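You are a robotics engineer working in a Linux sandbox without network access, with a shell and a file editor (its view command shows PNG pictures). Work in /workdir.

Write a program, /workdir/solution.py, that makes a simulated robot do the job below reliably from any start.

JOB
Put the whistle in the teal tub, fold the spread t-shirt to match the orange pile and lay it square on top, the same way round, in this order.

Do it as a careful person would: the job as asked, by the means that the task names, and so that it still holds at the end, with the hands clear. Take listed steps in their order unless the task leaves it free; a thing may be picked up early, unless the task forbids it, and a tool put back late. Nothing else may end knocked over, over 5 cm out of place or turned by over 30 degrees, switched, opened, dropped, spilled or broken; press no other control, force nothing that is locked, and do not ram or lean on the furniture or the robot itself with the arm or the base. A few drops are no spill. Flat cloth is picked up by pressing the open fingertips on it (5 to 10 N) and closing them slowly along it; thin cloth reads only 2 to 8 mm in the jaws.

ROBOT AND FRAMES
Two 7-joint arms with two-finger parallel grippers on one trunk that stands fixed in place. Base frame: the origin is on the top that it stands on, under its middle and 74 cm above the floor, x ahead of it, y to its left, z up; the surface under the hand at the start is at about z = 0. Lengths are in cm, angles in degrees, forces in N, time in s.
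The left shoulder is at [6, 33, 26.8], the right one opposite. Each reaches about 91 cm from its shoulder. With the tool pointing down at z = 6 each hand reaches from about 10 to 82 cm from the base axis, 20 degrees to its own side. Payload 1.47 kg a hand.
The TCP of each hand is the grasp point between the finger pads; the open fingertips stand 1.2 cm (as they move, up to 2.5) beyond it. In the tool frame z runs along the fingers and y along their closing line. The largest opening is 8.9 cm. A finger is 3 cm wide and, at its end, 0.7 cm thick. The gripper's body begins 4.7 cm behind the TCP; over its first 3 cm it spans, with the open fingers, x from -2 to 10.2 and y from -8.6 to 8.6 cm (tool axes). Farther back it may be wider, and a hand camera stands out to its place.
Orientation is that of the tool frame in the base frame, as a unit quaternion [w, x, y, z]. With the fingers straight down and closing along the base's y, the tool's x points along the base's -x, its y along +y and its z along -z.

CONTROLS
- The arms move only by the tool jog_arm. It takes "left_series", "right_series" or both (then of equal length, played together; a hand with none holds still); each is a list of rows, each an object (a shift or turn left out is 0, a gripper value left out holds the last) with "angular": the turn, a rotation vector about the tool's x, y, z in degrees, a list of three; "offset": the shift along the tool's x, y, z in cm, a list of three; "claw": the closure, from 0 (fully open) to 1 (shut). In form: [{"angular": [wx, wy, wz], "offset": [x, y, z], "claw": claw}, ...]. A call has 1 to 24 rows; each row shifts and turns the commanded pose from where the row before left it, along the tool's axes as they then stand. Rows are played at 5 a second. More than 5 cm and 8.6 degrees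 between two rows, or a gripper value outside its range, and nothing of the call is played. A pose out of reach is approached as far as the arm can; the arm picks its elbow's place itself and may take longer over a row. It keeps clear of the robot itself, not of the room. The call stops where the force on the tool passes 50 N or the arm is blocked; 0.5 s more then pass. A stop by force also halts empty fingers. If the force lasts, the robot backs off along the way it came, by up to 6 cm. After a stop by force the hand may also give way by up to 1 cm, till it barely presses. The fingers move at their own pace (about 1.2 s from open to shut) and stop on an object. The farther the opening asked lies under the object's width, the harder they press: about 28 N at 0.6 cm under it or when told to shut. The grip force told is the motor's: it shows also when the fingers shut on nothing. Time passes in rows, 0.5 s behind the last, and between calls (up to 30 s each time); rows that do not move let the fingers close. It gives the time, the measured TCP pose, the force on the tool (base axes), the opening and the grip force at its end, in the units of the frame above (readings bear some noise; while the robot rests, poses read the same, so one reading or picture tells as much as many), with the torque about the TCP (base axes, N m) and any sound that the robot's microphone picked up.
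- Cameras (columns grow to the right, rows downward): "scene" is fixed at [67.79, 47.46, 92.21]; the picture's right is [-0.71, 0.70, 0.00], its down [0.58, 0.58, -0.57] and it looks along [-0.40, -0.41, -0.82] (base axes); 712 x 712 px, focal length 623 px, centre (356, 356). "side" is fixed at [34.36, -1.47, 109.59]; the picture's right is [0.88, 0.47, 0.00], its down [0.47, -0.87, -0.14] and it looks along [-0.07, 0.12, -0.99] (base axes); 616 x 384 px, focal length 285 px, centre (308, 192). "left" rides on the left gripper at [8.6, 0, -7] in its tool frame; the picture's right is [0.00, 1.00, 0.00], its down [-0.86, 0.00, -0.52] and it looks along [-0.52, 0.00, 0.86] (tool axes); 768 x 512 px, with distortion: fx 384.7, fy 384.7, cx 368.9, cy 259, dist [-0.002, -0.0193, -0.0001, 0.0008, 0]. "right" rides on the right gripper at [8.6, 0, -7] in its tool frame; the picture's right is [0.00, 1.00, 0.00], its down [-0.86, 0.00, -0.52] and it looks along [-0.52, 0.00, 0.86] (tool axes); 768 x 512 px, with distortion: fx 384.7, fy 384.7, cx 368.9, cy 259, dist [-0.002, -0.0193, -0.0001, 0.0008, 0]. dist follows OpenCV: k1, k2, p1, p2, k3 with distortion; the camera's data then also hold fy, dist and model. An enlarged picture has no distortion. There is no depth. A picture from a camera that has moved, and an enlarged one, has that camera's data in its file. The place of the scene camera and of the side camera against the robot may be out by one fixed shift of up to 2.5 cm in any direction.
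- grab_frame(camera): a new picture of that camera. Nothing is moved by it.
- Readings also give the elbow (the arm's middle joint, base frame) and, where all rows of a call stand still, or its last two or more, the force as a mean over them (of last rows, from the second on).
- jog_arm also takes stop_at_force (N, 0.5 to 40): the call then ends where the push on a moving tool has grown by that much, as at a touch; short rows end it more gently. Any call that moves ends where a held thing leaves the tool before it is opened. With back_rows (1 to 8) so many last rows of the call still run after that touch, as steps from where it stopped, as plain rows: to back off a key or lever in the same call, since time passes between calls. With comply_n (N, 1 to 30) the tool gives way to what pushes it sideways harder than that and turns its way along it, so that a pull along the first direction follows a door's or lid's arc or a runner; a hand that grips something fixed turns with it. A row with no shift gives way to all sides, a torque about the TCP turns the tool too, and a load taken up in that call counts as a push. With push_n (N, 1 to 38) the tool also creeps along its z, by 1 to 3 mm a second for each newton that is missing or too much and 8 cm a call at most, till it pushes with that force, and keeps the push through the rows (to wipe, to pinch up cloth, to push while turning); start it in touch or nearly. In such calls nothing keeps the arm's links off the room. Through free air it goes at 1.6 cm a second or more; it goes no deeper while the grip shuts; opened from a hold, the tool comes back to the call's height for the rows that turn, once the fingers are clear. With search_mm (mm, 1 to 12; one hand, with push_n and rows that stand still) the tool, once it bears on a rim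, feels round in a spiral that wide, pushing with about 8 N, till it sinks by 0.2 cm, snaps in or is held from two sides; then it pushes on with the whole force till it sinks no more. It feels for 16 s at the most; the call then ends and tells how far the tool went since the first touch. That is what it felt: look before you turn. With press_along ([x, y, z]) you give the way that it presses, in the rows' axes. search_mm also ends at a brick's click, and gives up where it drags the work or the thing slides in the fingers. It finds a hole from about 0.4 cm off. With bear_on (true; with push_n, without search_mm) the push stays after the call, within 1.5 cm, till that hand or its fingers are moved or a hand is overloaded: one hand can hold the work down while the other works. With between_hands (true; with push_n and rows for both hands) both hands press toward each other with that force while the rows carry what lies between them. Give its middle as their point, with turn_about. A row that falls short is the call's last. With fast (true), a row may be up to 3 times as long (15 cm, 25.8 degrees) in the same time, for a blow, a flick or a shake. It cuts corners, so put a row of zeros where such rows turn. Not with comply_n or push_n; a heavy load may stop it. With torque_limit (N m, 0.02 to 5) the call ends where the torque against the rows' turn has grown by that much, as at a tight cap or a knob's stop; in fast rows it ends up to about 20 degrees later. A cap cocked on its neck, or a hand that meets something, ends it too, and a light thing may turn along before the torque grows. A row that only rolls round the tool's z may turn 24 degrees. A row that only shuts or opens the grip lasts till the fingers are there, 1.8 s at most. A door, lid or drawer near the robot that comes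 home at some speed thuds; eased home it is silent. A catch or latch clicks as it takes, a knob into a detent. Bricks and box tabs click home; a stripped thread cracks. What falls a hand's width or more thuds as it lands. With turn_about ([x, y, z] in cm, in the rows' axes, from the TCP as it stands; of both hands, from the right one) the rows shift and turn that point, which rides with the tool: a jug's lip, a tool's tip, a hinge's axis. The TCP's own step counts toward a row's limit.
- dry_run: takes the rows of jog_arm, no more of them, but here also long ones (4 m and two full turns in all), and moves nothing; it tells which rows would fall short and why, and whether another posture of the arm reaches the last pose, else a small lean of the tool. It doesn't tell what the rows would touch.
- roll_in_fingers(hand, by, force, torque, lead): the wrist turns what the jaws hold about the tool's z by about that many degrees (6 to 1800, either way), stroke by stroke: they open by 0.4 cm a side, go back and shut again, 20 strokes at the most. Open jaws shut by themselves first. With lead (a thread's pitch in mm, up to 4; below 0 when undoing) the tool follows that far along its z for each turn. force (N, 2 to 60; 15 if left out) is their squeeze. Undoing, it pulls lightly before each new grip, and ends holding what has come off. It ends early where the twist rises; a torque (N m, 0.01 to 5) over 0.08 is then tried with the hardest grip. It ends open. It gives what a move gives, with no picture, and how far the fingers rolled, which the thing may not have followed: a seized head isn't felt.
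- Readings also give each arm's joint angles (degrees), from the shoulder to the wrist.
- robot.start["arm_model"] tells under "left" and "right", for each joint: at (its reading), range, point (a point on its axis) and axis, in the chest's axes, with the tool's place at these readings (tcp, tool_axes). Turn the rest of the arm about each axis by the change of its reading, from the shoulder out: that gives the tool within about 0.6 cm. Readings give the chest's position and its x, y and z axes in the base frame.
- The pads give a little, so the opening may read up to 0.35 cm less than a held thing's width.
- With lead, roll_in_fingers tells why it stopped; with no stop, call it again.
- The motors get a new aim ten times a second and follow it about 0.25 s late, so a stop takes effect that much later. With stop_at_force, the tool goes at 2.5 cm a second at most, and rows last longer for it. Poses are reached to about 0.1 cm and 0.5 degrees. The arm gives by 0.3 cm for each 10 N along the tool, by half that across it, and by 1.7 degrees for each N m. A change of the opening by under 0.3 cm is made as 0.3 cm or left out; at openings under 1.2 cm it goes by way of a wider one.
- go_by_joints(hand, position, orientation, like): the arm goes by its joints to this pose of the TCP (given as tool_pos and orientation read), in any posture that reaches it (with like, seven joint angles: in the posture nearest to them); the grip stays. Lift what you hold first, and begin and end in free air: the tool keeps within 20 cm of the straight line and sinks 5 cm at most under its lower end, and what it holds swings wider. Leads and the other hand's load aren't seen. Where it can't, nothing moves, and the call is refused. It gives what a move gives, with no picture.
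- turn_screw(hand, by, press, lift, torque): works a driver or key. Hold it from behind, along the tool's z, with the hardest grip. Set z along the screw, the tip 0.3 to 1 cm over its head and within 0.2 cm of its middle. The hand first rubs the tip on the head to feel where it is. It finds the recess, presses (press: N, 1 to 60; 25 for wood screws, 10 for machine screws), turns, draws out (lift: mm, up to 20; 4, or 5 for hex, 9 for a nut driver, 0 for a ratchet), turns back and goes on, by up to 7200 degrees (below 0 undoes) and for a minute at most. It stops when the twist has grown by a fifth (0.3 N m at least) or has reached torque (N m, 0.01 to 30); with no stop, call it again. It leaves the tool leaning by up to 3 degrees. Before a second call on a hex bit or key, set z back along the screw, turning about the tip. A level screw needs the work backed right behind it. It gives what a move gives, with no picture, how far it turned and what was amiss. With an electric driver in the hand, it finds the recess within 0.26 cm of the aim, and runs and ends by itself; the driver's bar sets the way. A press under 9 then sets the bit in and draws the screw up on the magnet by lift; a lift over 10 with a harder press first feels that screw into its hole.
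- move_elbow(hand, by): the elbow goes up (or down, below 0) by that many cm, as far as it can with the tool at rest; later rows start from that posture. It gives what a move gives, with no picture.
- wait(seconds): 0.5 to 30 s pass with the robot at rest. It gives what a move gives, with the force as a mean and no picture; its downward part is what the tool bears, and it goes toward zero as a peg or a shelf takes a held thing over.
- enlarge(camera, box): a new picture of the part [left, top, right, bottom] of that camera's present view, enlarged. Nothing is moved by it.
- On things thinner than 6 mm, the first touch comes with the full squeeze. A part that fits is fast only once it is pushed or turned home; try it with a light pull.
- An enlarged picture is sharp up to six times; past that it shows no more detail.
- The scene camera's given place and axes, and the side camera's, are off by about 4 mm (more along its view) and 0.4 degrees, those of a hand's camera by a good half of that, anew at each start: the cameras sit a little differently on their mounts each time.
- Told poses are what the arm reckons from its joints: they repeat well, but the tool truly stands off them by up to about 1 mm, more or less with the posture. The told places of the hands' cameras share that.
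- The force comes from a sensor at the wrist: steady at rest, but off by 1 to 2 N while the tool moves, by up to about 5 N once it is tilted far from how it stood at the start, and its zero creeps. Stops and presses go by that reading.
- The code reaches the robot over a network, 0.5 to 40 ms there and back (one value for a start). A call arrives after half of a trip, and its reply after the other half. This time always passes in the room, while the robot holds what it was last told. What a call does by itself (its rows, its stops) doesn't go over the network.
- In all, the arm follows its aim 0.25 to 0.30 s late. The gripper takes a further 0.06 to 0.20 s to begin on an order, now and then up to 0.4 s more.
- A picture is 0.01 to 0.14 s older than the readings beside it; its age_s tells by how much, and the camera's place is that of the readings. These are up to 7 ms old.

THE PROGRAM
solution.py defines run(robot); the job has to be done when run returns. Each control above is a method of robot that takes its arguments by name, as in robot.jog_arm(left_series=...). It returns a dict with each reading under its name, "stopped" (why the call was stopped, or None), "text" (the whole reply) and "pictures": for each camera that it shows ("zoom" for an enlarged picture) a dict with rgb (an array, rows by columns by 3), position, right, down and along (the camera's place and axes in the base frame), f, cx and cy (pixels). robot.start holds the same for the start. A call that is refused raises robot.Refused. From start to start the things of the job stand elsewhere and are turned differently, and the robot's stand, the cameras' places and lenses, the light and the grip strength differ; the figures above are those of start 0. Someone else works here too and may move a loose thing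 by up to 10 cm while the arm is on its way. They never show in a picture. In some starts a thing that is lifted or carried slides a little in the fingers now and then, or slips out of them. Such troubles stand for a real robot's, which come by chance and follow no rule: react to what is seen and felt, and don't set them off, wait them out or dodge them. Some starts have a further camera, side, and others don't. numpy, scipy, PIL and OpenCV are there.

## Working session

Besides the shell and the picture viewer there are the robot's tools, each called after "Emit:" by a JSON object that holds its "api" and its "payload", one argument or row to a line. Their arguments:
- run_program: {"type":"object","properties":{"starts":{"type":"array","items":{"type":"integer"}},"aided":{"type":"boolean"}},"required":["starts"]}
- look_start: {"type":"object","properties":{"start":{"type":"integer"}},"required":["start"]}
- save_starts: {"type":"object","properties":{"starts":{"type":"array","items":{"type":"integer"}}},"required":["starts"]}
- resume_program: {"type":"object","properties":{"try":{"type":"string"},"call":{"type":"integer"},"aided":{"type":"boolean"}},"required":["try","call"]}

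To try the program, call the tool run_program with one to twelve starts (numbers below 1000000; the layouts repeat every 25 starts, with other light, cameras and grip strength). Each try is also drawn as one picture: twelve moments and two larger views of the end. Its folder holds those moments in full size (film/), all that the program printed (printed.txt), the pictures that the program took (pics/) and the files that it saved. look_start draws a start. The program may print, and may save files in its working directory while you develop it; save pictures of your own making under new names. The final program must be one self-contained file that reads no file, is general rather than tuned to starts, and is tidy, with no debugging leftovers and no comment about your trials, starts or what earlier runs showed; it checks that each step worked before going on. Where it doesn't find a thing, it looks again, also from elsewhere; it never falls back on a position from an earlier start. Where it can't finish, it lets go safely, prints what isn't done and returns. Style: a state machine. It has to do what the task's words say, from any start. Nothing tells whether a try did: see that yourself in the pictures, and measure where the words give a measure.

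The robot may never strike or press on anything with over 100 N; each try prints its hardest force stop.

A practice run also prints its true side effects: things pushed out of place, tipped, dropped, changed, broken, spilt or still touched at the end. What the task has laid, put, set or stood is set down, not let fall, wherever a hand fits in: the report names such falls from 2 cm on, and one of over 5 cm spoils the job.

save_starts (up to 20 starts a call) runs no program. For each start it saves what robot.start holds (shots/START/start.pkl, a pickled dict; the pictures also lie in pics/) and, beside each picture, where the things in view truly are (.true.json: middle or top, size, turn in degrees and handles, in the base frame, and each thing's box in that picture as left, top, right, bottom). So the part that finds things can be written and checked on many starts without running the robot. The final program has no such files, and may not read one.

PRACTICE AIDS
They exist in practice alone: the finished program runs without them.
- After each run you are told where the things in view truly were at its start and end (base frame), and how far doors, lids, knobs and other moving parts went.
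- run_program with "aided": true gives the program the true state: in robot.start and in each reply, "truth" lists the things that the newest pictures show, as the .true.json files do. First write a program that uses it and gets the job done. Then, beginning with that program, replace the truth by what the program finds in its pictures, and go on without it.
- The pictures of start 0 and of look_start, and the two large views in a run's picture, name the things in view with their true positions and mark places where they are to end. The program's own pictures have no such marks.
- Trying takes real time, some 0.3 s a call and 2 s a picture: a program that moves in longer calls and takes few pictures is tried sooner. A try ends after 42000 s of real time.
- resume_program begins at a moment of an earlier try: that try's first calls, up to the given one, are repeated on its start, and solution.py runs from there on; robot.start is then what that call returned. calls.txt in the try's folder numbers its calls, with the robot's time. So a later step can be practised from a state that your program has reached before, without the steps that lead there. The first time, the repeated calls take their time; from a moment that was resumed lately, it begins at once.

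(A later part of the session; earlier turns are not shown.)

```bash
cd /workdir && sed -n 296,400p src/c_job.py; cat src/z_dbg.py
```

```text
        arms.move({hand: [above, hovering(pose)]})
        return arrived

    def pass_whistle(self):
        """Lays the whistle on bare table where the tub's hand can take it upright."""
        arms, table, hand = self.arms, self.table, self.grip.hand
        bare = table.seen & (ndimage.distance_transform_edt(~table.cloth()) * table.cell > 6)
        spans = np.array([apart(table.points, arms.shoulder[h]) for h in HANDS])
        x = table.points[..., 0]
        free = bare & ~self.tub.holds(table.points, 10) & (spans.min(0) > 27) & (20 < x) & (x < 55)
        if not free.any():
            raise Trouble("there is no room to pass the whistle on")
        spot = table.points[free][np.argmin(spans.max(0)[free])] * LEVEL
        along = arms.outward(self.outer, spot)
        for camera_side in (along, -along, np.cross(UP, along)):
            pose = at_tips(spot + 0.5 * UP, leaning(upright(camera_side), camera_side, self.grip.lean))
            arrived = arms.in_reach(hand, pose) and arms.travel(hand, hovering(pose))
            if not self.holds_whistle(hand) or (arrived and self.set_whistle_down(hand, pose)):
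                self.whistle, self.ruled_out = self.whistle_below(hand, spot), []
                return State.PICK_WHISTLE if self.whistle else State.FIND_WHISTLE
        raise Trouble("the whistle cannot be passed on")

    def poses_in_tub(self):
        """Poses that have the whistle on the tub's floor and the hand clear of its walls, the roomiest first."""
        arms, tub, options = self.arms, self.tub, []
        outward = arms.outward(self.outer, tub.middle)
        for lean in (0, 8, 14, 19, 24, 30):
            for degrees in range(0, 360, 15):
                axes = leaning(upright(heading(tub.frame.degrees + degrees)), -outward, lean)
                parts = np.vstack([self.grip.points, FINGER_CORNERS]) @ axes.T
                z = TUB_WALL - parts[:, 2].min()
                u, v = Frame((0, 0), tub.frame.degrees).local(parts[parts[:, 2] + z < TUB_HEIGHT + 0.2])
                room = min(tub.length - np.ptp(u), tub.width - np.ptp(v)) / 2 - TUB_WALL
                pose = (tub.frame.point(-(u.max() + u.min()) / 2, -(v.max() + v.min()) / 2, z), axes)
                corners = pose[0] + HAND_CORNERS @ axes.T
                clear = corners[:, 2].min() > 5.5 and apart(corners, arms.shoulder[self.outer]).min() > 9
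                if clear and self.grip.tilt(axes) < MOST_TILT and arms.in_reach(self.outer, pose):
                    cost = 0.005 * lean + 0.015 * self.grip.tilt(axes) + 0.002 * arms.wrist_roll(self.outer, pose)
                    cost += sum(alike(axes, failed) for failed in self.grip.failed_turns)
                    options.append((cost - min(room, 1.0), pose))
                    ROOM[id(pose)] = (round(room, 2), lean, degrees, round(self.grip.tilt(axes)))  #dbg
        return [pose for _, pose in sorted(options, key=lambda option: option[0])]

    def put_in_tub(self):
        arms, hand = self.arms, self.outer
        for pose in self.poses_in_tub()[:10]:
            arrived = arms.travel(hand, hovering(pose, 13))
            if not self.holds_whistle(hand):
                return State.CHECK_TUB if apart(arms.pose(hand)[0], self.tub.middle) < 12 else State.FIND_WHISTLE
            if arrived and arms.could_move(hand, pose):
                break
        else:
            raise Trouble("the hand cannot get into the tub")
        view, expected, (p, axes) = arms.look(hand), self.tub, arms.pose(hand)
        view.hide(p + self.grip.points @ axes.T)
        self.tub = measure_tub(view, expected.middle) or locate_tub([view]) or expected
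        note("tub", self.tub.middle, self.tub.frame.degrees, self.tub.length, self.tub.width)  #dbg
        near = [pose for pose in self.poses_in_tub() if alike(pose[1], axes)]
        if apart(self.tub.middle, expected.middle) > 2.5 or not near:
            return State.PUT_IN_TUB
        if not self.set_whistle_down(hand, near[0]):
            self.grip.failed_turns.append(near[0][1])
            return State.PUT_IN_TUB
        self.released_in_tub = True
        return State.CHECK_TUB

    def check_tub(self):
        for rise in (0, 10):
            self.arms.move({self.outer: [backed(self.arms.pose(self.outer), rise + 2)]})
            view = self.arms.look(self.outer)
            tub = measure_tub(view, self.tub.middle)
            if tub: note("black in tub", black_area_in(view, tub))  #dbg
            self.whistle_in_tub = bool(tub) and black_area_in(view, tub) > 1.5
            if self.whistle_in_tub:
                self.tub = tub
                return State.MEASURE_SHIRT
        return State.FIND_WHISTLE

    # ---- the shirt

    def fold_line(self):
        """How far from the shirt's middle line its sides are folded."""
        return self.pile.width / 2 - FOLD_INSET

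    def fold_ends(self):
        """Where along a fold line the hands pinch, the nearer place first."""
        ends = (self.shirt.shoulder(self.fold_line()) + END_INSET, self.shirt.length - END_INSET)
        return ends if self.frame.u[0] > 0 else ends[::-1]

    def measure_shirt(self):
        return self.from_each_spot(self.measure_folds if self.folded else self.measure_spread)

    def measure_spread(self, views):
        self.look_at_cloth(views)
        self.shirt = Shirt(self.table, self.cloth)
        self.frame = self.shirt.frame
        note("shirt", self.frame.origin, self.frame.degrees, self.shirt.length, self.shirt.half_body, self.shirt.half_span)  #dbg
        if self.frame.u @ self.pile.frame.u < 0.5:
            raise NotSeen("the t-shirt lies turned too far from the pile")
        if len(self.tub_places) < 2 and self.cloth_at_tub() is not None:
            return State.FREE_TUB
        too_near = self.frame.point(self.fold_ends()[0], 0)[0] < NEAREST_PINCH
        return State.SLIDE_SHIRT if too_near else State.FOLD_SIDE

    def measure_folds(self, views):


def note(*a):
    with open("log.txt", "a") as f:
        print(*[round(float(x), 2) if isinstance(x, (float, np.floating)) else x.round(2).tolist() if isinstance(x, np.ndarray) else x for x in a], file=f)
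def truth(r, name):
    t = r.get("truth") or []
    if isinstance(t, dict): t = t.get("things")
    return [x for x in t if x["name"] == name and "centre" in x]
def layout_of(point):
    W={0:(51.2,-26.1),1:(28.8,-39.4),2:(22.9,-32.4),3:(49.8,-34.1),4:(41.5,-20.2),5:(47.3,-29.2),6:(40.4,-38.8),7:(39.6,-29.3),8:(33,-37.2),9:(31.8,-31.1),10:(41.6,-30.4),11:(39,-24.7),12:(19.2,-30.1),13:(36.5,-38.6),14:(30.9,-31.8),15:(55.1,-31.3),16:(37.8,27.3),17:(43.6,-24.4),18:(32.4,-18.5),19:(48.3,-39.6),20:(37.7,-31.5),21:(47.5,-23.7),22:(21.5,-28.8),23:(26.8,-28.4),24:(11.9,-18.5)}
    return min(W, key=lambda k: math.dist(W[k], point[:2]))
def log(g, tag, hands=HANDS):
    r = g.state
    note(f"[{g.n}] {tag} t={r['t']} real={time.time()-g.t0:.0f}", " | ".join(f"{h[0]} {np.round(r[h+'_tool_pos'],1).tolist()} F{r[h+'_force']} w{r[h+'_gripper_width']} J{[round(a) for a in r[h+'_joint angles']]}".replace(", ", ",") for h in hands))
def shots(g, tag, cams=("scene",)):
    for c in cams:
        r = g.call("grab_frame", camera=c); p = r["pictures"][c]
        cv2.imwrite(f"s_{g.n:03d}_{tag}_{c}.jpg", p["rgb"][:, :, ::-1])
        pickle.dump({k: v for k, v in p.items() if k != "rgb"}, open(f"s_{g.n:03d}_{tag}_{c}.pkl", "wb"))
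        t = truth(r, "orange t-shirt")
        if t and c == cams[0]: note("   truth", tag, str({k: t[0][k] for k in ("own_corners", "neck", "top_z")}).replace(", ", ","))
def save_plan(plan, name, mask=None):
    im = np.zeros(plan.seen.shape + (3,), np.float32)
    for c, s in plan.samples[::-1]: im[s] = c[s]
    im = im.astype(np.uint8)[:, :, ::-1].copy()
    if mask is not None: im[mask & ~ndimage.binary_erosion(mask)] = (255, 0, 0)
    cv2.imwrite(name, im)
def setup(robot):
    if KEYED:
        p=robot.start["pictures"]["left"]["position"]; k=min(KEYED,key=lambda k:math.dist(k,p)); note("variant",round(math.dist(k,p),2),KEYED[k]); globals().update(KEYED[k])
def final_shots(job, stack):
    g=job.arms; P=job.pile; h=job.outer
    pickle.dump(dict(origin=P.frame.origin,deg=P.frame.degrees,length=P.length,width=P.width,top=P.top,stack=stack.height),open("pile.pkl","wb"))
    if not LOOKS: return
    g.jaws([h],0); shots(g,"top",(h,))
    across=P.frame.v*math.copysign(1,SIDE[h]*P.frame.v[1])
    for tag,d,dist,z in (("a",across,27,17),("b",-across,27,17)):
        c=P.middle+5*UP; cam=P.middle-d*dist+z*UP
        pitch=math.degrees(math.atan2(dist,z-5))
        A=leaning(upright(-d),d,pitch-31+12)
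        if g.travel(h,(cam-A@CAMERA,A)): shots(g,tag,(h,))
def flat(o):
    if isinstance(o,(Frame,Pile,Shirt,Box,Grip)): return {"__c":type(o).__name__,**{k:flat(v) for k,v in o.__dict__.items()}}
    return o
def unflat(o):
    if isinstance(o,dict) and "__c" in o:
        x=object.__new__(globals()[o["__c"]]); x.__dict__.update({k:unflat(v) for k,v in o.items() if k!="__c"}); return x
    return o
def keep(job,state):
    if VAR and job.whistle is not None:
        L=layout_of(job.whistle.barrel); v=VAR.get(L,{}); note("layout",L,v); globals().update(v); globals()["VAR"]={}
    if state.name in("MEASURE_SHIRT","PINCH_STRIP","CARRY_STRIP","LAY_ON_PILE","CHECK_STACK"):
        d={k:flat(getattr(job,k)) for k in("released_in_tub","whistle_in_tub","tub_places","grip","outer","inner","pile","tub","shirt","frame","strip_half","folded","laying")}
        pickle.dump((state.name,d,job.arms.shoulder),open(f"job_{job.arms.n:03d}_{state.name}.pkl","wb"))
def restore(job,state):
    if not RESUME: return state
    import base64
    name,d,sh=pickle.loads(base64.b64decode(RESUME)); job.__dict__.update({k:unflat(v) for k,v in d.items()}); job.arms.shoulder=sh
    return State[RESUME_AT or name]
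def zoom(g,hand,point):
    v=g.look(hand); c,r=v.pixels(np.array(point,float)); c=float(np.clip(c,100,668)); r=float(np.clip(r,70,440))
    z=g.call("enlarge",camera=hand,box=[int(c-96),int(r-64),int(c+96),int(r+64)])["pictures"]["zoom"]
    cv2.imwrite(f"z_{g.n:03d}.jpg",z["rgb"][:,:,::-1])
ROOM={}
```

View /workdir/view/j.png

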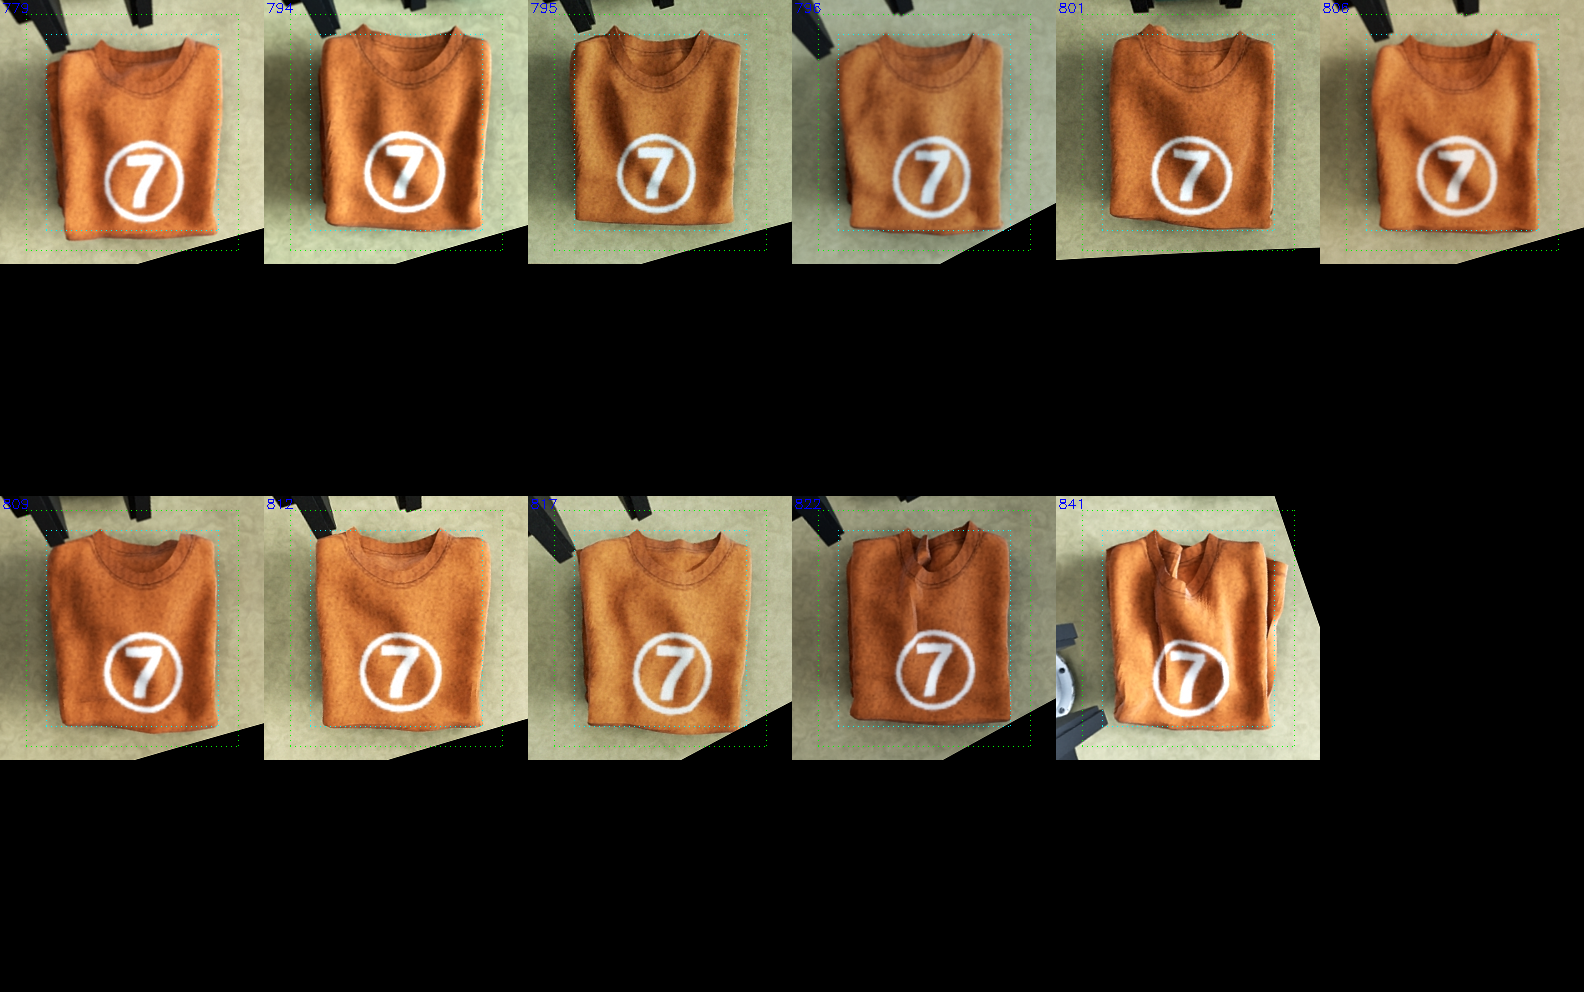

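```bash
cd /workdir && ls runs/035_start802 runs/035_start802/film runs/035_start802/pics
```

```text
runs/035_start802:
calls.txt
film
film.png
pics
printed.txt
solution.py

runs/035_start802/film:
00_0s.png
01_8s.png
02_19s.png
03_27s.png
04_33s.png
05_42s.png
06_54s.png
07_62s.png
08_70s.png
09_76s.png
10_88s.png
11_92s.png

runs/035_start802/pics:
000_left.json
000_left.png
000_right.json
000_right.png
000_scene.json
000_scene.png
000_side.json
000_side.png
005_left.json
005_left.png
006_right.json
006_right.png
008_left.json
008_left.png
011_left.json
011_left.png
013_left.json
013_left.png
014_right.json
014_right.png
018_left.json
018_left.png
019_right.json
019_right.png
025_right.json
025_right.png
036_left.json
036_left.png
037_right.json
037_right.png
041_left.json
041_left.png
042_right.json
042_right.png
046_left.json
046_left.png
047_right.json
047_right.png
061_right.json
061_right.png
```

View /workdir/runs/035_start802/film.png

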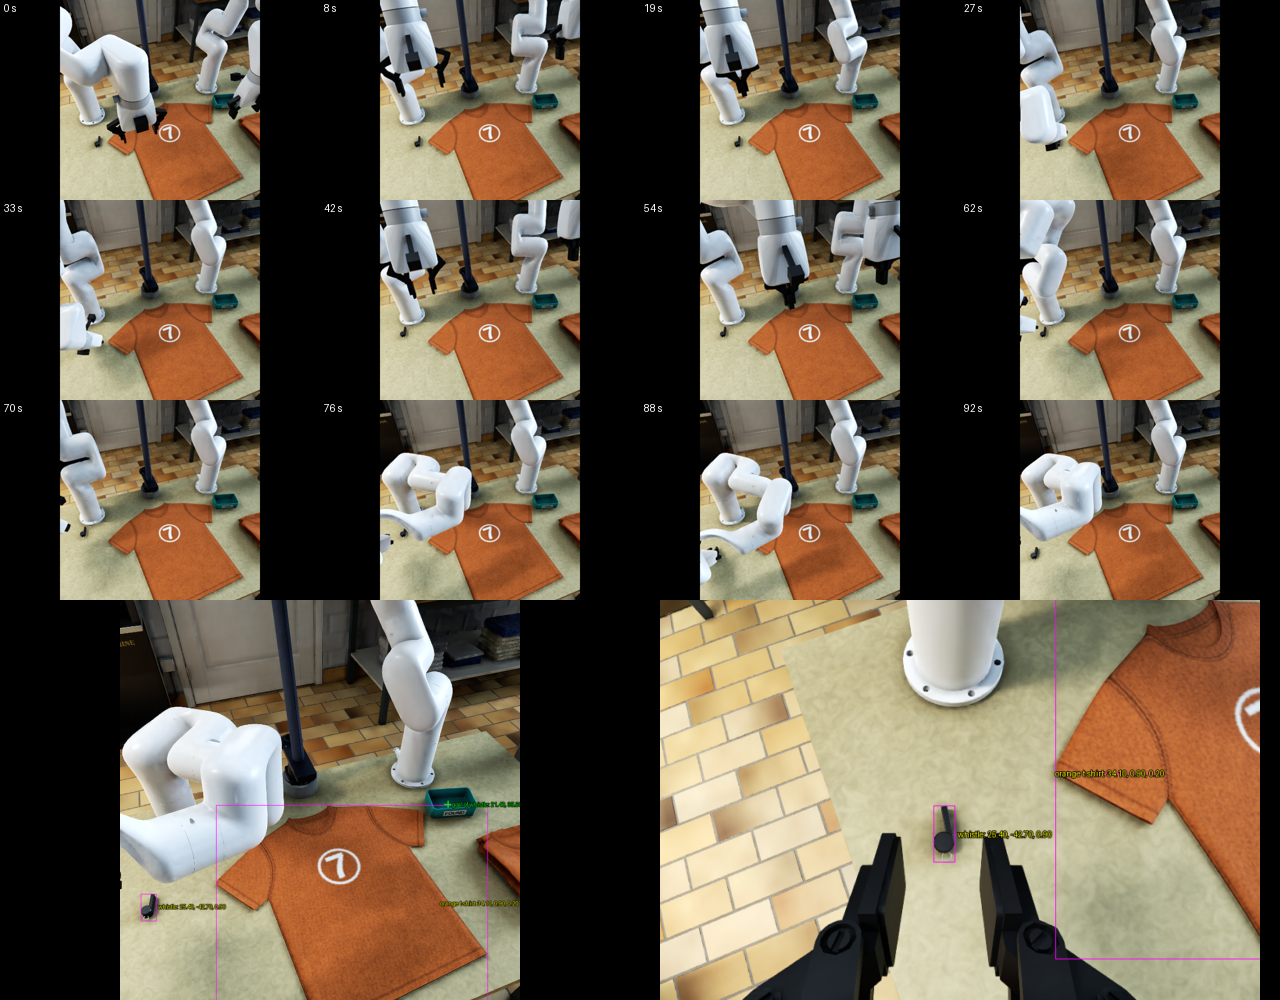

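```bash
cd /workdir && cat tools/build.py && python3 tools/build.py dbg "STOP_AT='MEASURE_SHIRT'"
```

```text
"""build.py final | build.py dbg 'python config text'"""
import sys,re
parts=[open(f'/workdir/src/{n}.py').read() for n in ('a_motion','b_sight','c_job')]
text=''.join(parts)
if sys.argv[1]=='final':
    text=''.join(l for l in text.splitlines(True) if not l.rstrip().endswith('#dbg'))
else:
    text+=open('/workdir/src/z_dbg.py').read()+"\nSTOP_AT=None; SKIP_WHISTLE=False; VAR={};KEYED={}; LOOKS=True; RESUME=None; RESUME_AT=None\n"+(sys.argv[2] if len(sys.argv)>2 else '')+"\n"
if len(sys.argv)>3:
    import base64
    text+="RESUME=%r\n"%base64.b64encode(open(sys.argv[3],'rb').read()).decode()
compile(text,'solution.py','exec')
open('/workdir/solution.py','w').write(text)
print(len(text.splitlines()),'lines')
1392 lines
```

Emit:
{"api": "run_program", "payload": {
  "starts": [802]
}}

```text
start 802: the program ran to its end; ended at 68 s after 52 calls; force stops 0; side effects: none; picture: runs/036_start802/film.png
truly, at the start (base frame, cm): whistle middle [22.9, -32.4, 0.9], turned -12.0 degrees; teal tub top [21.4, 35.6, 0.4], turned 76.0 degrees; orange t-shirt middle [34.1, 0.9, 0.2], its own corners (two of the hem, then the upper outer ends) [[61.3, -15.5, 0.2], [58.7, 20.9, 0.3], [19.5, 27.4, 0.3], [23.3, -27.3, 0.3]], the middle of its top edge [11.7, -0.6, 0.2], 100% lying open; folded orange t-shirt middle [45.5, 45.3, 3.1], turned 91.0 degrees; folded orange t-shirt middle [44.7, 44.8, 1.0], turned 89.0 degrees; teal tub middle [21.4, 35.6, 2.0], turned 76.0 degrees
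truly, at the end (base frame, cm): whistle middle [20.0, 35.9, 1.3], turned 77.0 degrees; teal tub top [21.0, 35.8, 0.4], turned 76.0 degrees; orange t-shirt middle [34.1, 0.9, 0.2], its own corners (two of the hem, then the upper outer ends) [[61.3, -15.5, 0.2], [58.7, 20.9, 0.3], [19.5, 27.4, 0.3], [23.3, -27.3, 0.3]], the middle of its top edge [11.7, -0.6, 0.2], 100% lying open; teal tub middle [21.0, 35.8, 2.0], turned 76.0 degrees; folded orange t-shirt middle [45.5, 45.3, 3.1], turned 91.0 degrees; folded orange t-shirt middle [44.7, 44.8, 1.0], turned 89.0 degrees
```

```bash
cd /workdir && cat runs/036_start802/log.txt | cut -c1-330
```

```text
[0] SURVEY t=0.0 real=0 l [45.2,21.4,26.1] F[0.0,0.0,0.0] w8.9 J[79,-24,-54,124,-21,72,-147] | r [43.4,-16.0,28.3] F[0.0,0.0,0.0] w8.9 J[83,-22,-51,121,-17,74,-141]
[9] FIND_WHISTLE t=13.4 real=39 l [38.6,44.7,36.7] F[0.3,0.3,0.0] w0.0 J[-34,-41,10,134,9,68,-8] | r [38.0,-23.0,45.0] F[0.0,-0.1,-0.2] w0.0 J[23,-40,0,122,-8,78,23]
sighted [([23.3, -30.6], 172, 0.28)]
sighted [([23.3, -30.6], 172, 0.28), ([23.1, 68.5], -167, 0.2), ([24.1, -32.1], 154, 0.53)]
[16] PICK_WHISTLE t=20.2 real=66 l [40.0,44.0,45.0] F[0.4,0.2,0.1] w0.0 J[-22,-36,-1,120,8,77,-24] | r [40.0,-44.0,45.0] F[-0.1,-0.4,0.0] w0.0 J[-23,-36,0,120,8,77,-23]
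close right (200, -15) [23.79, -32.32, 0.0] 155.39 False
[24] grasp t=30.2 real=95 r [23.7,-32.1,3.2] F[0.0,0.0,0.1] w2.21 J[-35,-27,46,173,30,47,-15]
[25] PASS_WHISTLE t=31.4 real=100 l [26.0,52.0,45.0] F[0.1,0.1,-0.2] w0.0 J[-44,-33,0,110,0,103,1] | r [26.6,-32.6,14.3] F[0.4,0.3,0.4] w2.21 J[-36,-43,35,160,22,74,-16]
!! stopped in row 13 (right hand): the force on the tool changed by as much as was asked; the commanded pose now lies on the row's line, as far along as the tool got []
[28] down t=37.7 real=120 r [39.3,-22.8,3.1] F[-0.2,0.1,0.7] w2.21 J[-8,5,20,149,23,33,50]
  aimed [39.26, -22.7, 3.3]
[31] PICK_WHISTLE t=40.2 real=129 l [26.0,52.0,45.0] F[0.1,0.1,0.1] w0.0 J[-44,-33,0,110,0,103,1] | r [40.7,-25.3,14.3] F[-0.3,0.2,0.1] w3.07 J[-11,-10,16,142,20,56,52]
close left (180, 0) [39.67, -22.76, 0.0] 107.99 False
[39] grasp t=52.9 real=167 l [39.6,-22.4,3.0] F[0.2,0.3,0.3] w2.21 J[57,48,2,79,-2,53,-12]
[40] PUT_IN_TUB t=54.2 real=173 l [39.5,-22.6,13.9] F[0.2,0.1,0.1] w2.21 J[57,40,3,74,-2,65,-12] | r [26.0,-52.0,45.0] F[-0.1,0.1,0.1] w3.07 J[-44,-33,1,110,0,103,1]
tub [21.24, 35.54, 0.0] 75.07 12.33 7.7
[43] PUT_IN_TUB t=57.9 real=196 l [28.3,33.0,17.6] F[-0.1,-0.1,-0.2] w2.21 J[-21,-20,20,144,4,85,133] | r [26.0,-52.0,45.0] F[-0.3,0.2,0.1] w3.07 J[-44,-33,1,110,0,103,1]
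tub [20.88, 35.85, 0.0] 75.26 11.82 7.46
!! stopped in row 13 (left hand): the force on the tool changed by as much as was asked; the commanded pose now lies on the row's line, as far along as the tool got []
[48] down t=65.0 real=239 l [21.0,36.8,3.6] F[-0.1,-0.2,0.1] w2.21 J[-46,-28,42,174,24,51,45]
  aimed [21.13, 36.79, 3.79]
[50] CHECK_TUB t=67.5 real=251 l [24.9,37.6,14.8] F[0.3,0.4,0.2] w3.07 J[-46,-41,32,159,17,77,45] | r [26.0,-52.0,45.0] F[0.0,0.1,0.1] w3.07 J[-44,-33,1,110,0,103,1]
black in tub 18.9
[52] MEASURE_SHIRT t=68.2 real=256 l [25.5,37.7,16.7] F[0.0,-0.1,0.1] w3.07 J[-48,-41,32,156,16,80,44] | r [26.0,-52.0,45.0] F[-0.1,0.0,0.0] w3.07 J[-44,-33,1,110,0,103,1]
```

Emit:
{"api": "resume_program", "payload": {
  "try": "035_start802",
  "call": 26
}}

```text
start 802: the program ran to its end; ended at 84 s after 32 calls; force stops 0; side effects: none; picture: runs/037_start802/film.png
truly, at the start (base frame, cm): whistle middle [22.9, -32.4, 0.9], turned -12.0 degrees; teal tub top [21.4, 35.6, 0.4], turned 76.0 degrees; orange t-shirt middle [34.1, 0.9, 0.2], its own corners (two of the hem, then the upper outer ends) [[61.3, -15.5, 0.2], [58.7, 20.9, 0.3], [19.5, 27.4, 0.3], [23.3, -27.3, 0.3]], the middle of its top edge [11.7, -0.6, 0.2], 100% lying open; folded orange t-shirt middle [45.5, 45.3, 3.1], turned 91.0 degrees; folded orange t-shirt middle [44.7, 44.8, 1.0], turned 89.0 degrees; teal tub middle [21.4, 35.6, 2.0], turned 76.0 degrees
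truly, at the end (base frame, cm): whistle middle [25.3, -42.6, 0.9], turned -14.0 degrees; teal tub top [21.4, 35.6, 0.4], turned 76.0 degrees; orange t-shirt middle [34.1, 0.9, 0.2], its own corners (two of the hem, then the upper outer ends) [[61.3, -15.5, 0.2], [58.7, 20.9, 0.3], [19.5, 27.4, 0.3], [23.3, -27.3, 0.3]], the middle of its top edge [11.7, -0.6, 0.2], 100% lying open
Stopped in PASS_WHISTLE: the whistle cannot be passed on.
Not done: the whistle is not in the tub.
Not done: the t-shirt does not lie folded on the pile.
```

```bash
cd /workdir && cat runs/037_start802/log.txt | cut -c1-520
```

```text
[0] SURVEY t=35.2 real=0 l [26.0,52.0,45.0] F[0.1,-0.1,0.1] w0.0 J[-44,-33,0,110,0,103,1] | r [30.0,-35.8,14.4] F[0.2,0.2,0.4] w4.0 J[23,-16,-35,145,0,77,-162]
[9] FIND_WHISTLE t=46.4 real=51 l [38.6,44.6,36.7] F[0.5,-0.2,0.1] w0.0 J[-34,-41,10,134,9,68,-8] | r [38.0,-23.0,45.0] F[-0.2,0.0,0.0] w0.0 J[21,-40,1,122,-8,78,22]
sighted [([15.9, -36.3], 168, 0.3), ([16.5, -37.8], 158, 0.51)]
[12] PICK_WHISTLE t=48.6 real=67 l [38.0,23.0,45.0] F[0.6,0.4,0.2] w0.0 J[22,-40,1,122,-8,78,23] | r [38.0,-23.0,45.0] F[0.1,0.2,0.0] w0.0 J[21,-40,1,122,-8,78,22]
!! dry right hand would fall short: row 1 (row 1: the arm would meet the robot's body; short by 1.7 cm and 0.0 degrees; no clear posture reaches the last pose from here; it does with the tool turned by [-5.0, 13.0, 5.0] degrees about the base axes)
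!! dry right hand would fall short: row 1 (row 1: the arm would meet the robot's body; short by 2.0 cm and 0.0 degrees; no clear posture reaches the last pose from here; it does with the tool turned by [-9.0, 11.0, 5.0] degrees about the base axes)
!! dry right hand would fall short: row 1 (row 1: the arm would meet the robot's body; short by 2.1 cm and 0.0 degrees; no clear posture reaches the last pose from here; it does with the tool turned by [0.0, 14.0, 5.0] degrees about the base axes)
close right (0, 45) [16.24, -38.54, 0.0] 156.86 False
[26] grasp t=74.7 real=189 r [16.7,-38.7,3.3] F[0.2,0.2,0.5] w2.18 J[74,98,-83,152,60,117,114]
[27] PASS_WHISTLE t=76.1 real=198 l [26.0,52.0,45.0] F[0.3,0.3,0.1] w0.0 J[-44,-33,1,110,0,103,1] | r [26.7,-43.0,14.3] F[0.1,0.1,0.1] w2.18 J[54,91,-101,129,42,123,113]
!! why it found no way there; nothing moved
!! refused right [33.2, -12.5, 14.3] [0.36, -0.61, 0.71] [0.36, -0.61, -0.71]
!! why it found no way there; nothing moved
!! refused right [45.2, -32.7, 14.3] [-0.36, 0.61, 0.71] [-0.36, 0.61, -0.71]
```

```bash
cd /workdir && ls runs/035_start822/pics | grep png; cat runs/035_start822/calls.txt | awk '{printf "%s:%s:%s ", $1,$2,substr($4,1,4)}'; echo; cat tools/judge.py; ls tools
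```

```text
000_left.png
000_right.png
000_scene.png
000_side.png
005_left.png
006_right.png
009_left.png
011_left.png
013_left.png
014_right.png
018_left.png
019_right.png
025_right.png
037_right.png
044_left.png
052_left.png
059_left.png
064_left.png
065_right.png
068_right.png
084_left.png
085_right.png
087_left.png
103_left.png
104_right.png
109_left.png
121_left.png
134_left.png
137_left.png
1:3.3:go_b 2:7.2:go_b 3:9.2:jog_ 4:9.2:grab 5:9.3:grab 6:12.4:go_b 7:12.5:grab 8:13.5:jog_ 9:13.5:grab 10:16.8:go_b 11:16.8:grab 12:16.9:grab 13:19.9:go_b 14:21.6:go_b 15:21.6:grab 16:21.7:grab 17:23.8:go_b 18:28.0:go_b 19:28.0:dry_ 20:29.4:jog_ 21:29.5:grab 22:30.7:jog_ 23:32.5:jog_ 24:33.9:jog_ 25:35.1:jog_ 26:37.0:go_b 27:38.0:jog_ 28:41.2:jog_ 29:42.2:jog_ 30:43.6:jog_ 31:43.7:grab 32:47.0:go_b 33:50.5:go_b 34:50.6:dry_ 35:52.8:jog_ 36:52.8:grab 37:54.0:jog_ 38:55.8:jog_ 39:57.1:jog_ 40:58.3:jog_ 41:61.9:go_b 42:61.9:dry_ 43:61.9:grab 44:63.0:jog_ 45:66.3:jog_ 46:67.5:jog_ 47:68.8:jog_ 48:69.6:jog_ 49:69.7:grab 50:72.6:go_b 51:74.7:go_b 52:76.0:jog_ 53:76.1:grab 54:76.1:grab 55:79.1:jog_ 56:79.1:grab 57:80.4:jog_ 58:81.2:jog_ 59:82.0:jog_ 60:82.8:jog_ 61:83.5:jog_ 62:85.2:jog_ 63:89.4:jog_ 64:90.6:jog_ 65:92.1:jog_ 66:94.0:go_b 67:96.1:go_b 68:97.2:jog_ 69:97.3:grab 70:97.3:grab 71:101.0:jog_ 72:101.1:grab 73:103.2:jog_ 74:103.9:jog_ 75:104.7:jog_ 76:105.5:jog_ 77:106.3:jog_ 78:108.0:jog_ 79:112.2:jog_ 80:113.4:jog_ 81:115.5:jog_ 82:118.3:go_b 83:120.9:go_b 84:122.9:jog_ 85:122.9:grab 86:123.0:grab 87:125.8:go_b 88:129.2:go_b 89:131.6:jog_ 90:131.6:grab 91:133.1:jog_ 92:134.0:jog_ 93:134.8:jog_ 94:135.6:jog_ 95:136.4:jog_ 96:137.1:jog_ 97:140.5:jog_ 98:143.5:jog_ 99:147.8:jog_ 100:147.9:grab 101:151.7:jog_ 102:152.9:jog_ 103:152.9:dry_ 104:154.3:jog_ 105:156.9:jog_ 106:158.3:jog_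 107:158.3:dry_ 108:160.5:jog_ 109:163.8:go_b 110:168.2:go_b 111:168.3:grab 112:169.3:jog_ 113:169.3:grab 
"""judge.py RUN start... : top view (true pile rectangle, +-2.5) and two side views for each try"""
import sys,glob,pickle,json,cv2,numpy as np
sys.path.insert(0,'/workdir/tools')
from cam import load,loadj,project
run=sys.argv[1]; cols=[]
for s in sys.argv[2:]:
    d=glob.glob(f'/workdir/runs/{run}_*start{s}')[0] if not s.startswith('/') else s
    L=int(d.split('start')[-1].split('_')[0])%25
    t=[]
    for c in('scene','left','right'):
        a=json.load(open(f'/workdir/shots/{L}/pics/000_{c}.true.json')); t+=a['things'] if isinstance(a,dict) else a
    P=max([x for x in t if x['name']=='folded orange t-shirt' and 'centre' in x],key=lambda x:x['centre'][2])
    y=np.radians(P['yaw']-90); u=np.array([np.cos(y),np.sin(y),0]); v=np.array([-u[1],u[0],0]); c=np.array([*P['centre'][:2],0])
    f=glob.glob(d+'/s_*_top_*.jpg')
    if f: p=loadj(f[0])
    else: p=load([x for x in sorted(glob.glob(d+'/pics/*.png')) if 'scene' not in x and 'side' not in x][-1])
    R=1/8.; g=np.arange(-16.5,16.5,R)
    X=c+g[:,None,None]*u+g[None,:,None]*v+[0,0,5.3]
    a,b=project(p,X); im=cv2.remap(p['rgb'],(a-.5).astype('f4'),(b-.5).astype('f4'),cv2.INTER_CUBIC)[:,:,::-1].copy()
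    for m,col in((0,(255,255,0)),(2.5,(0,255,0))):
        q=lambda x:int(round((x+16.5)/R))
        for k in range(q(-10.75-m),q(10.75+m),5): im[q(-12.2-m),k]=col; im[q(12.2+m),k]=col
        for k in range(q(-12.2-m),q(12.2+m),5): im[k,q(-10.75-m)]=col; im[k,q(10.75+m)]=col
    cv2.putText(im,s[-12:],(2,12),0,.45,(255,0,0),1); col=[im]
    for tag in 'ab':
        f=glob.glob(d+f'/s_*_{tag}_*.jpg')
        if f:
            p=loadj(f[0]); sg=1 if (p['position']-c)@v>0 else -1
            e=unit=(c+[0,0,4]-p['position']); e/=np.linalg.norm(e); w=np.cross(u,e); w*=np.sign(w[2]); h=np.arange(8,-6.5,-R)
            X=c+[0,0,4]+h[:,None,None]*w*1.3-[0,0,3]+g[None,:,None]*u*1.4
            a,b=project(p,X); col.append(cv2.remap(p['rgb'],(a-.5).astype('f4'),(b-.5).astype('f4'),cv2.INTER_AREA)[:,:,::-1])
        else: col.append(np.zeros((116,264,3),np.uint8))
    cols.append(np.vstack(col))
rows=[np.hstack(cols[i:i+6]+[np.zeros_like(cols[0])]*(0 if len(cols)<=6 else 6-len(cols[i:i+6]))) for i in range(0,len(cols),6)]
cv2.imwrite('/workdir/view/j.png',np.vstack(rows))
build.py
cam.py
folds.py
hang.py
judge.py
l16.py
laytest.py
meas.py
otest.py
ptest.py
ptest2.py
ptest3.py
segtest.py
sheet.py
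strips.py
tab.py
tubm.py
tubm2.py
tubtest.py
var.py
wclose.py
wdet.py
wpatch.py
wsurv.py
```

View /workdir/runs/035_start822/film.png

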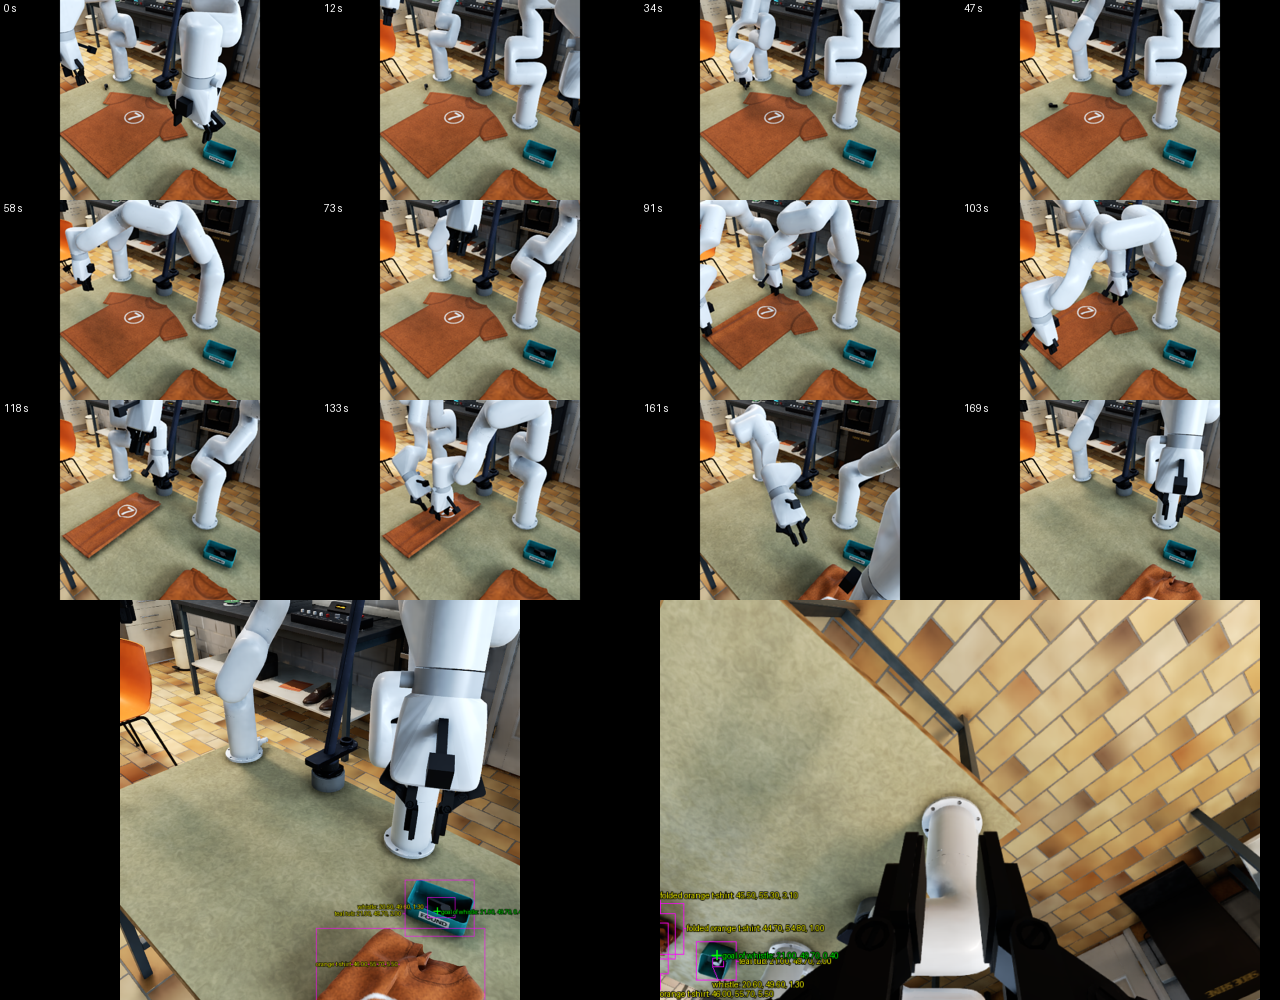

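```bash
cd /workdir && ls runs/035_start841/pics | grep png | tail -9 | tr '\n' ' '; python3 - <<'E'
import cv2,numpy as np,glob
rows=[]
for d in('runs/035_start822','runs/035_start841'):
    fs=[f for f in sorted(glob.glob(d+'/pics/*.png')) if 'scene' not in f and 'side' not in f][-6:]
    ims=[]
    for f in fs:
        im=cv2.resize(cv2.imread(f),(512,341)); cv2.putText(im,f[-22:],(4,14),0,.5,(255,0,0),1); ims.append(im)
    rows+= [np.hstack(ims[:3]),np.hstack(ims[3:])]
cv2.imwrite('view/a.png',np.vstack(rows))
E
```

```text
077_left.png 078_right.png 081_right.png 098_left.png 099_right.png 104_right.png 117_right.png 131_right.png 133_right.png 
```

View /workdir/view/a.png

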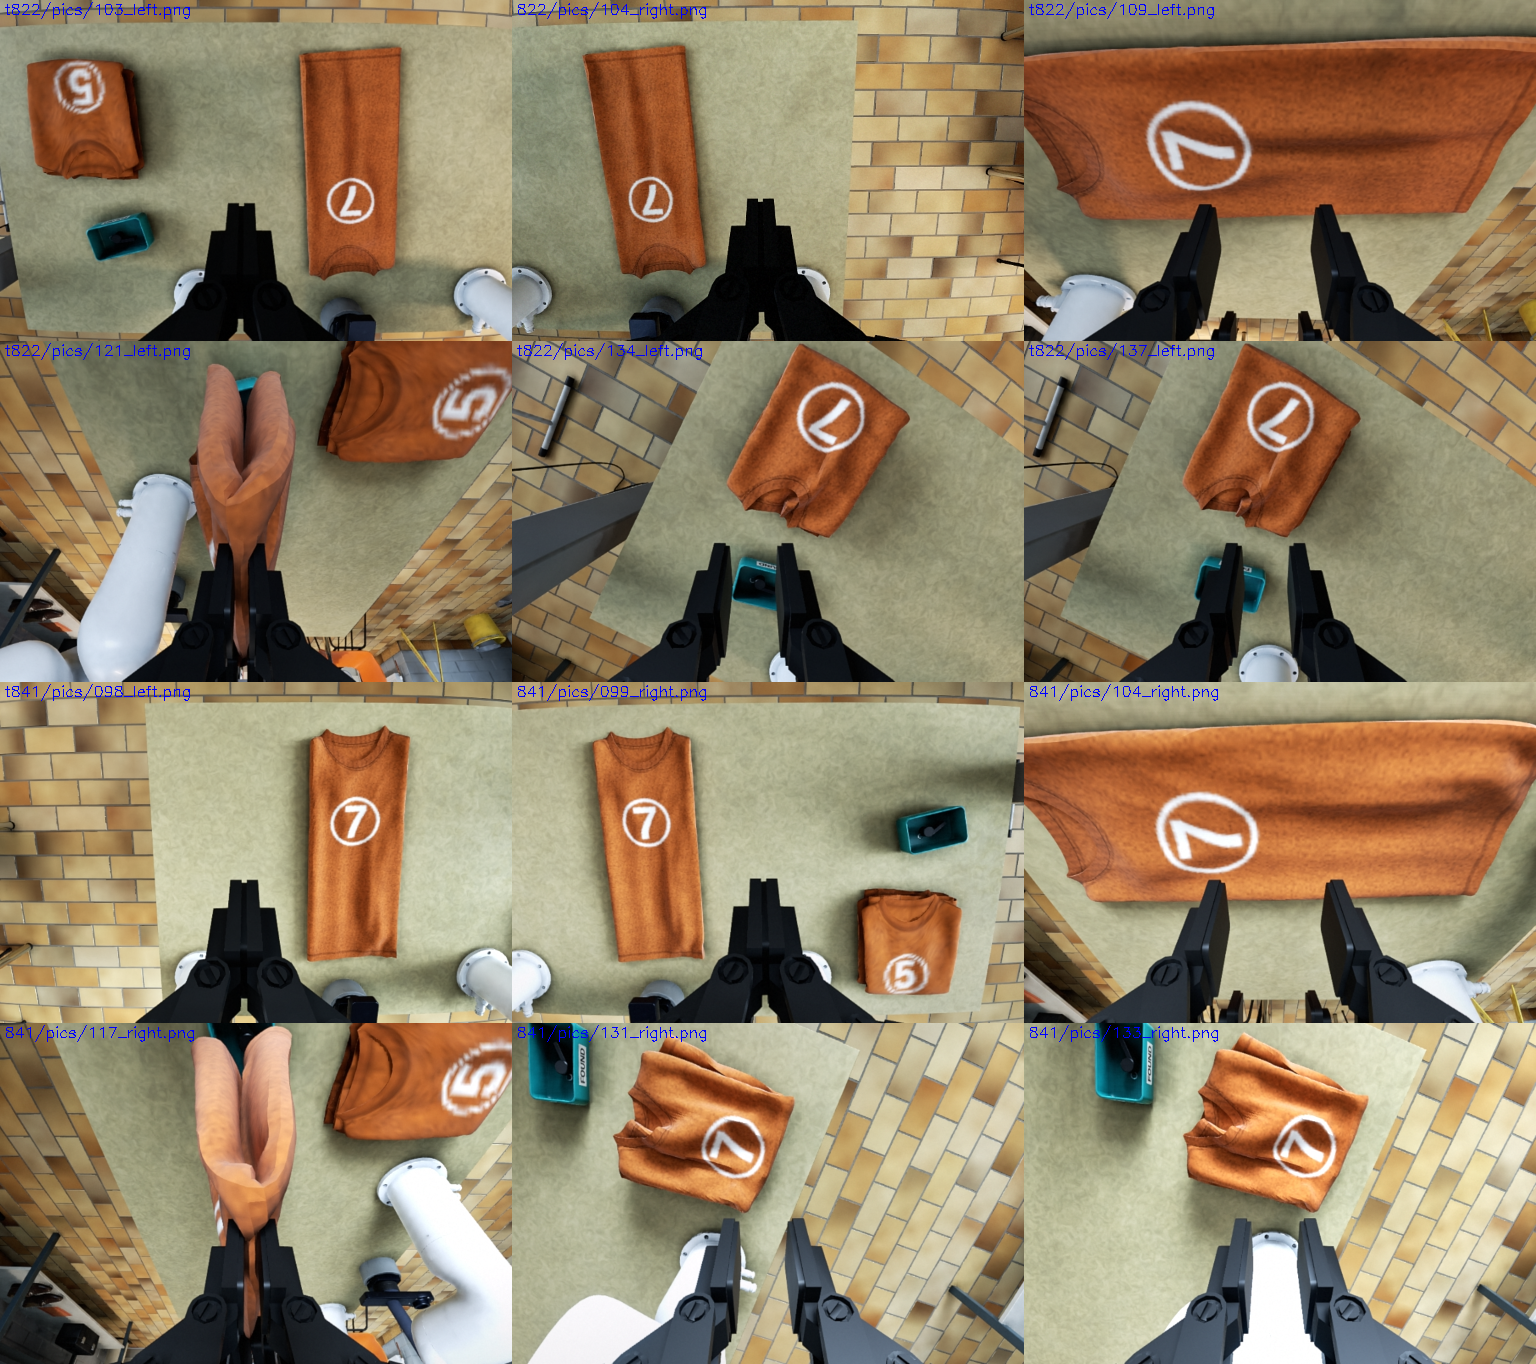

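```bash
cd /workdir && cat > tools/tops.py <<'E'
"""tops.py RUN... : top views of all tries in the runs -> view/t.png"""
import sys,glob,subprocess,cv2,numpy as np
ims=[]
for run in sys.argv[1:]:
    starts=[d.split('start')[-1] for d in sorted(glob.glob(f'/workdir/runs/{run}_start*'))]
    subprocess.run(['python3','/workdir/tools/judge.py',run]+starts)
    j=cv2.imread('/workdir/view/j.png')
    for r in range(0,j.shape[0],496):
        row=j[r:r+264]; ims.append(np.pad(row,((0,0),(0,1584-row.shape[1]),(0,0))))
cv2.imwrite('/workdir/view/t.png',np.vstack(ims))
E
python3 tools/tops.py 031 033
```

```text
(no output)
```

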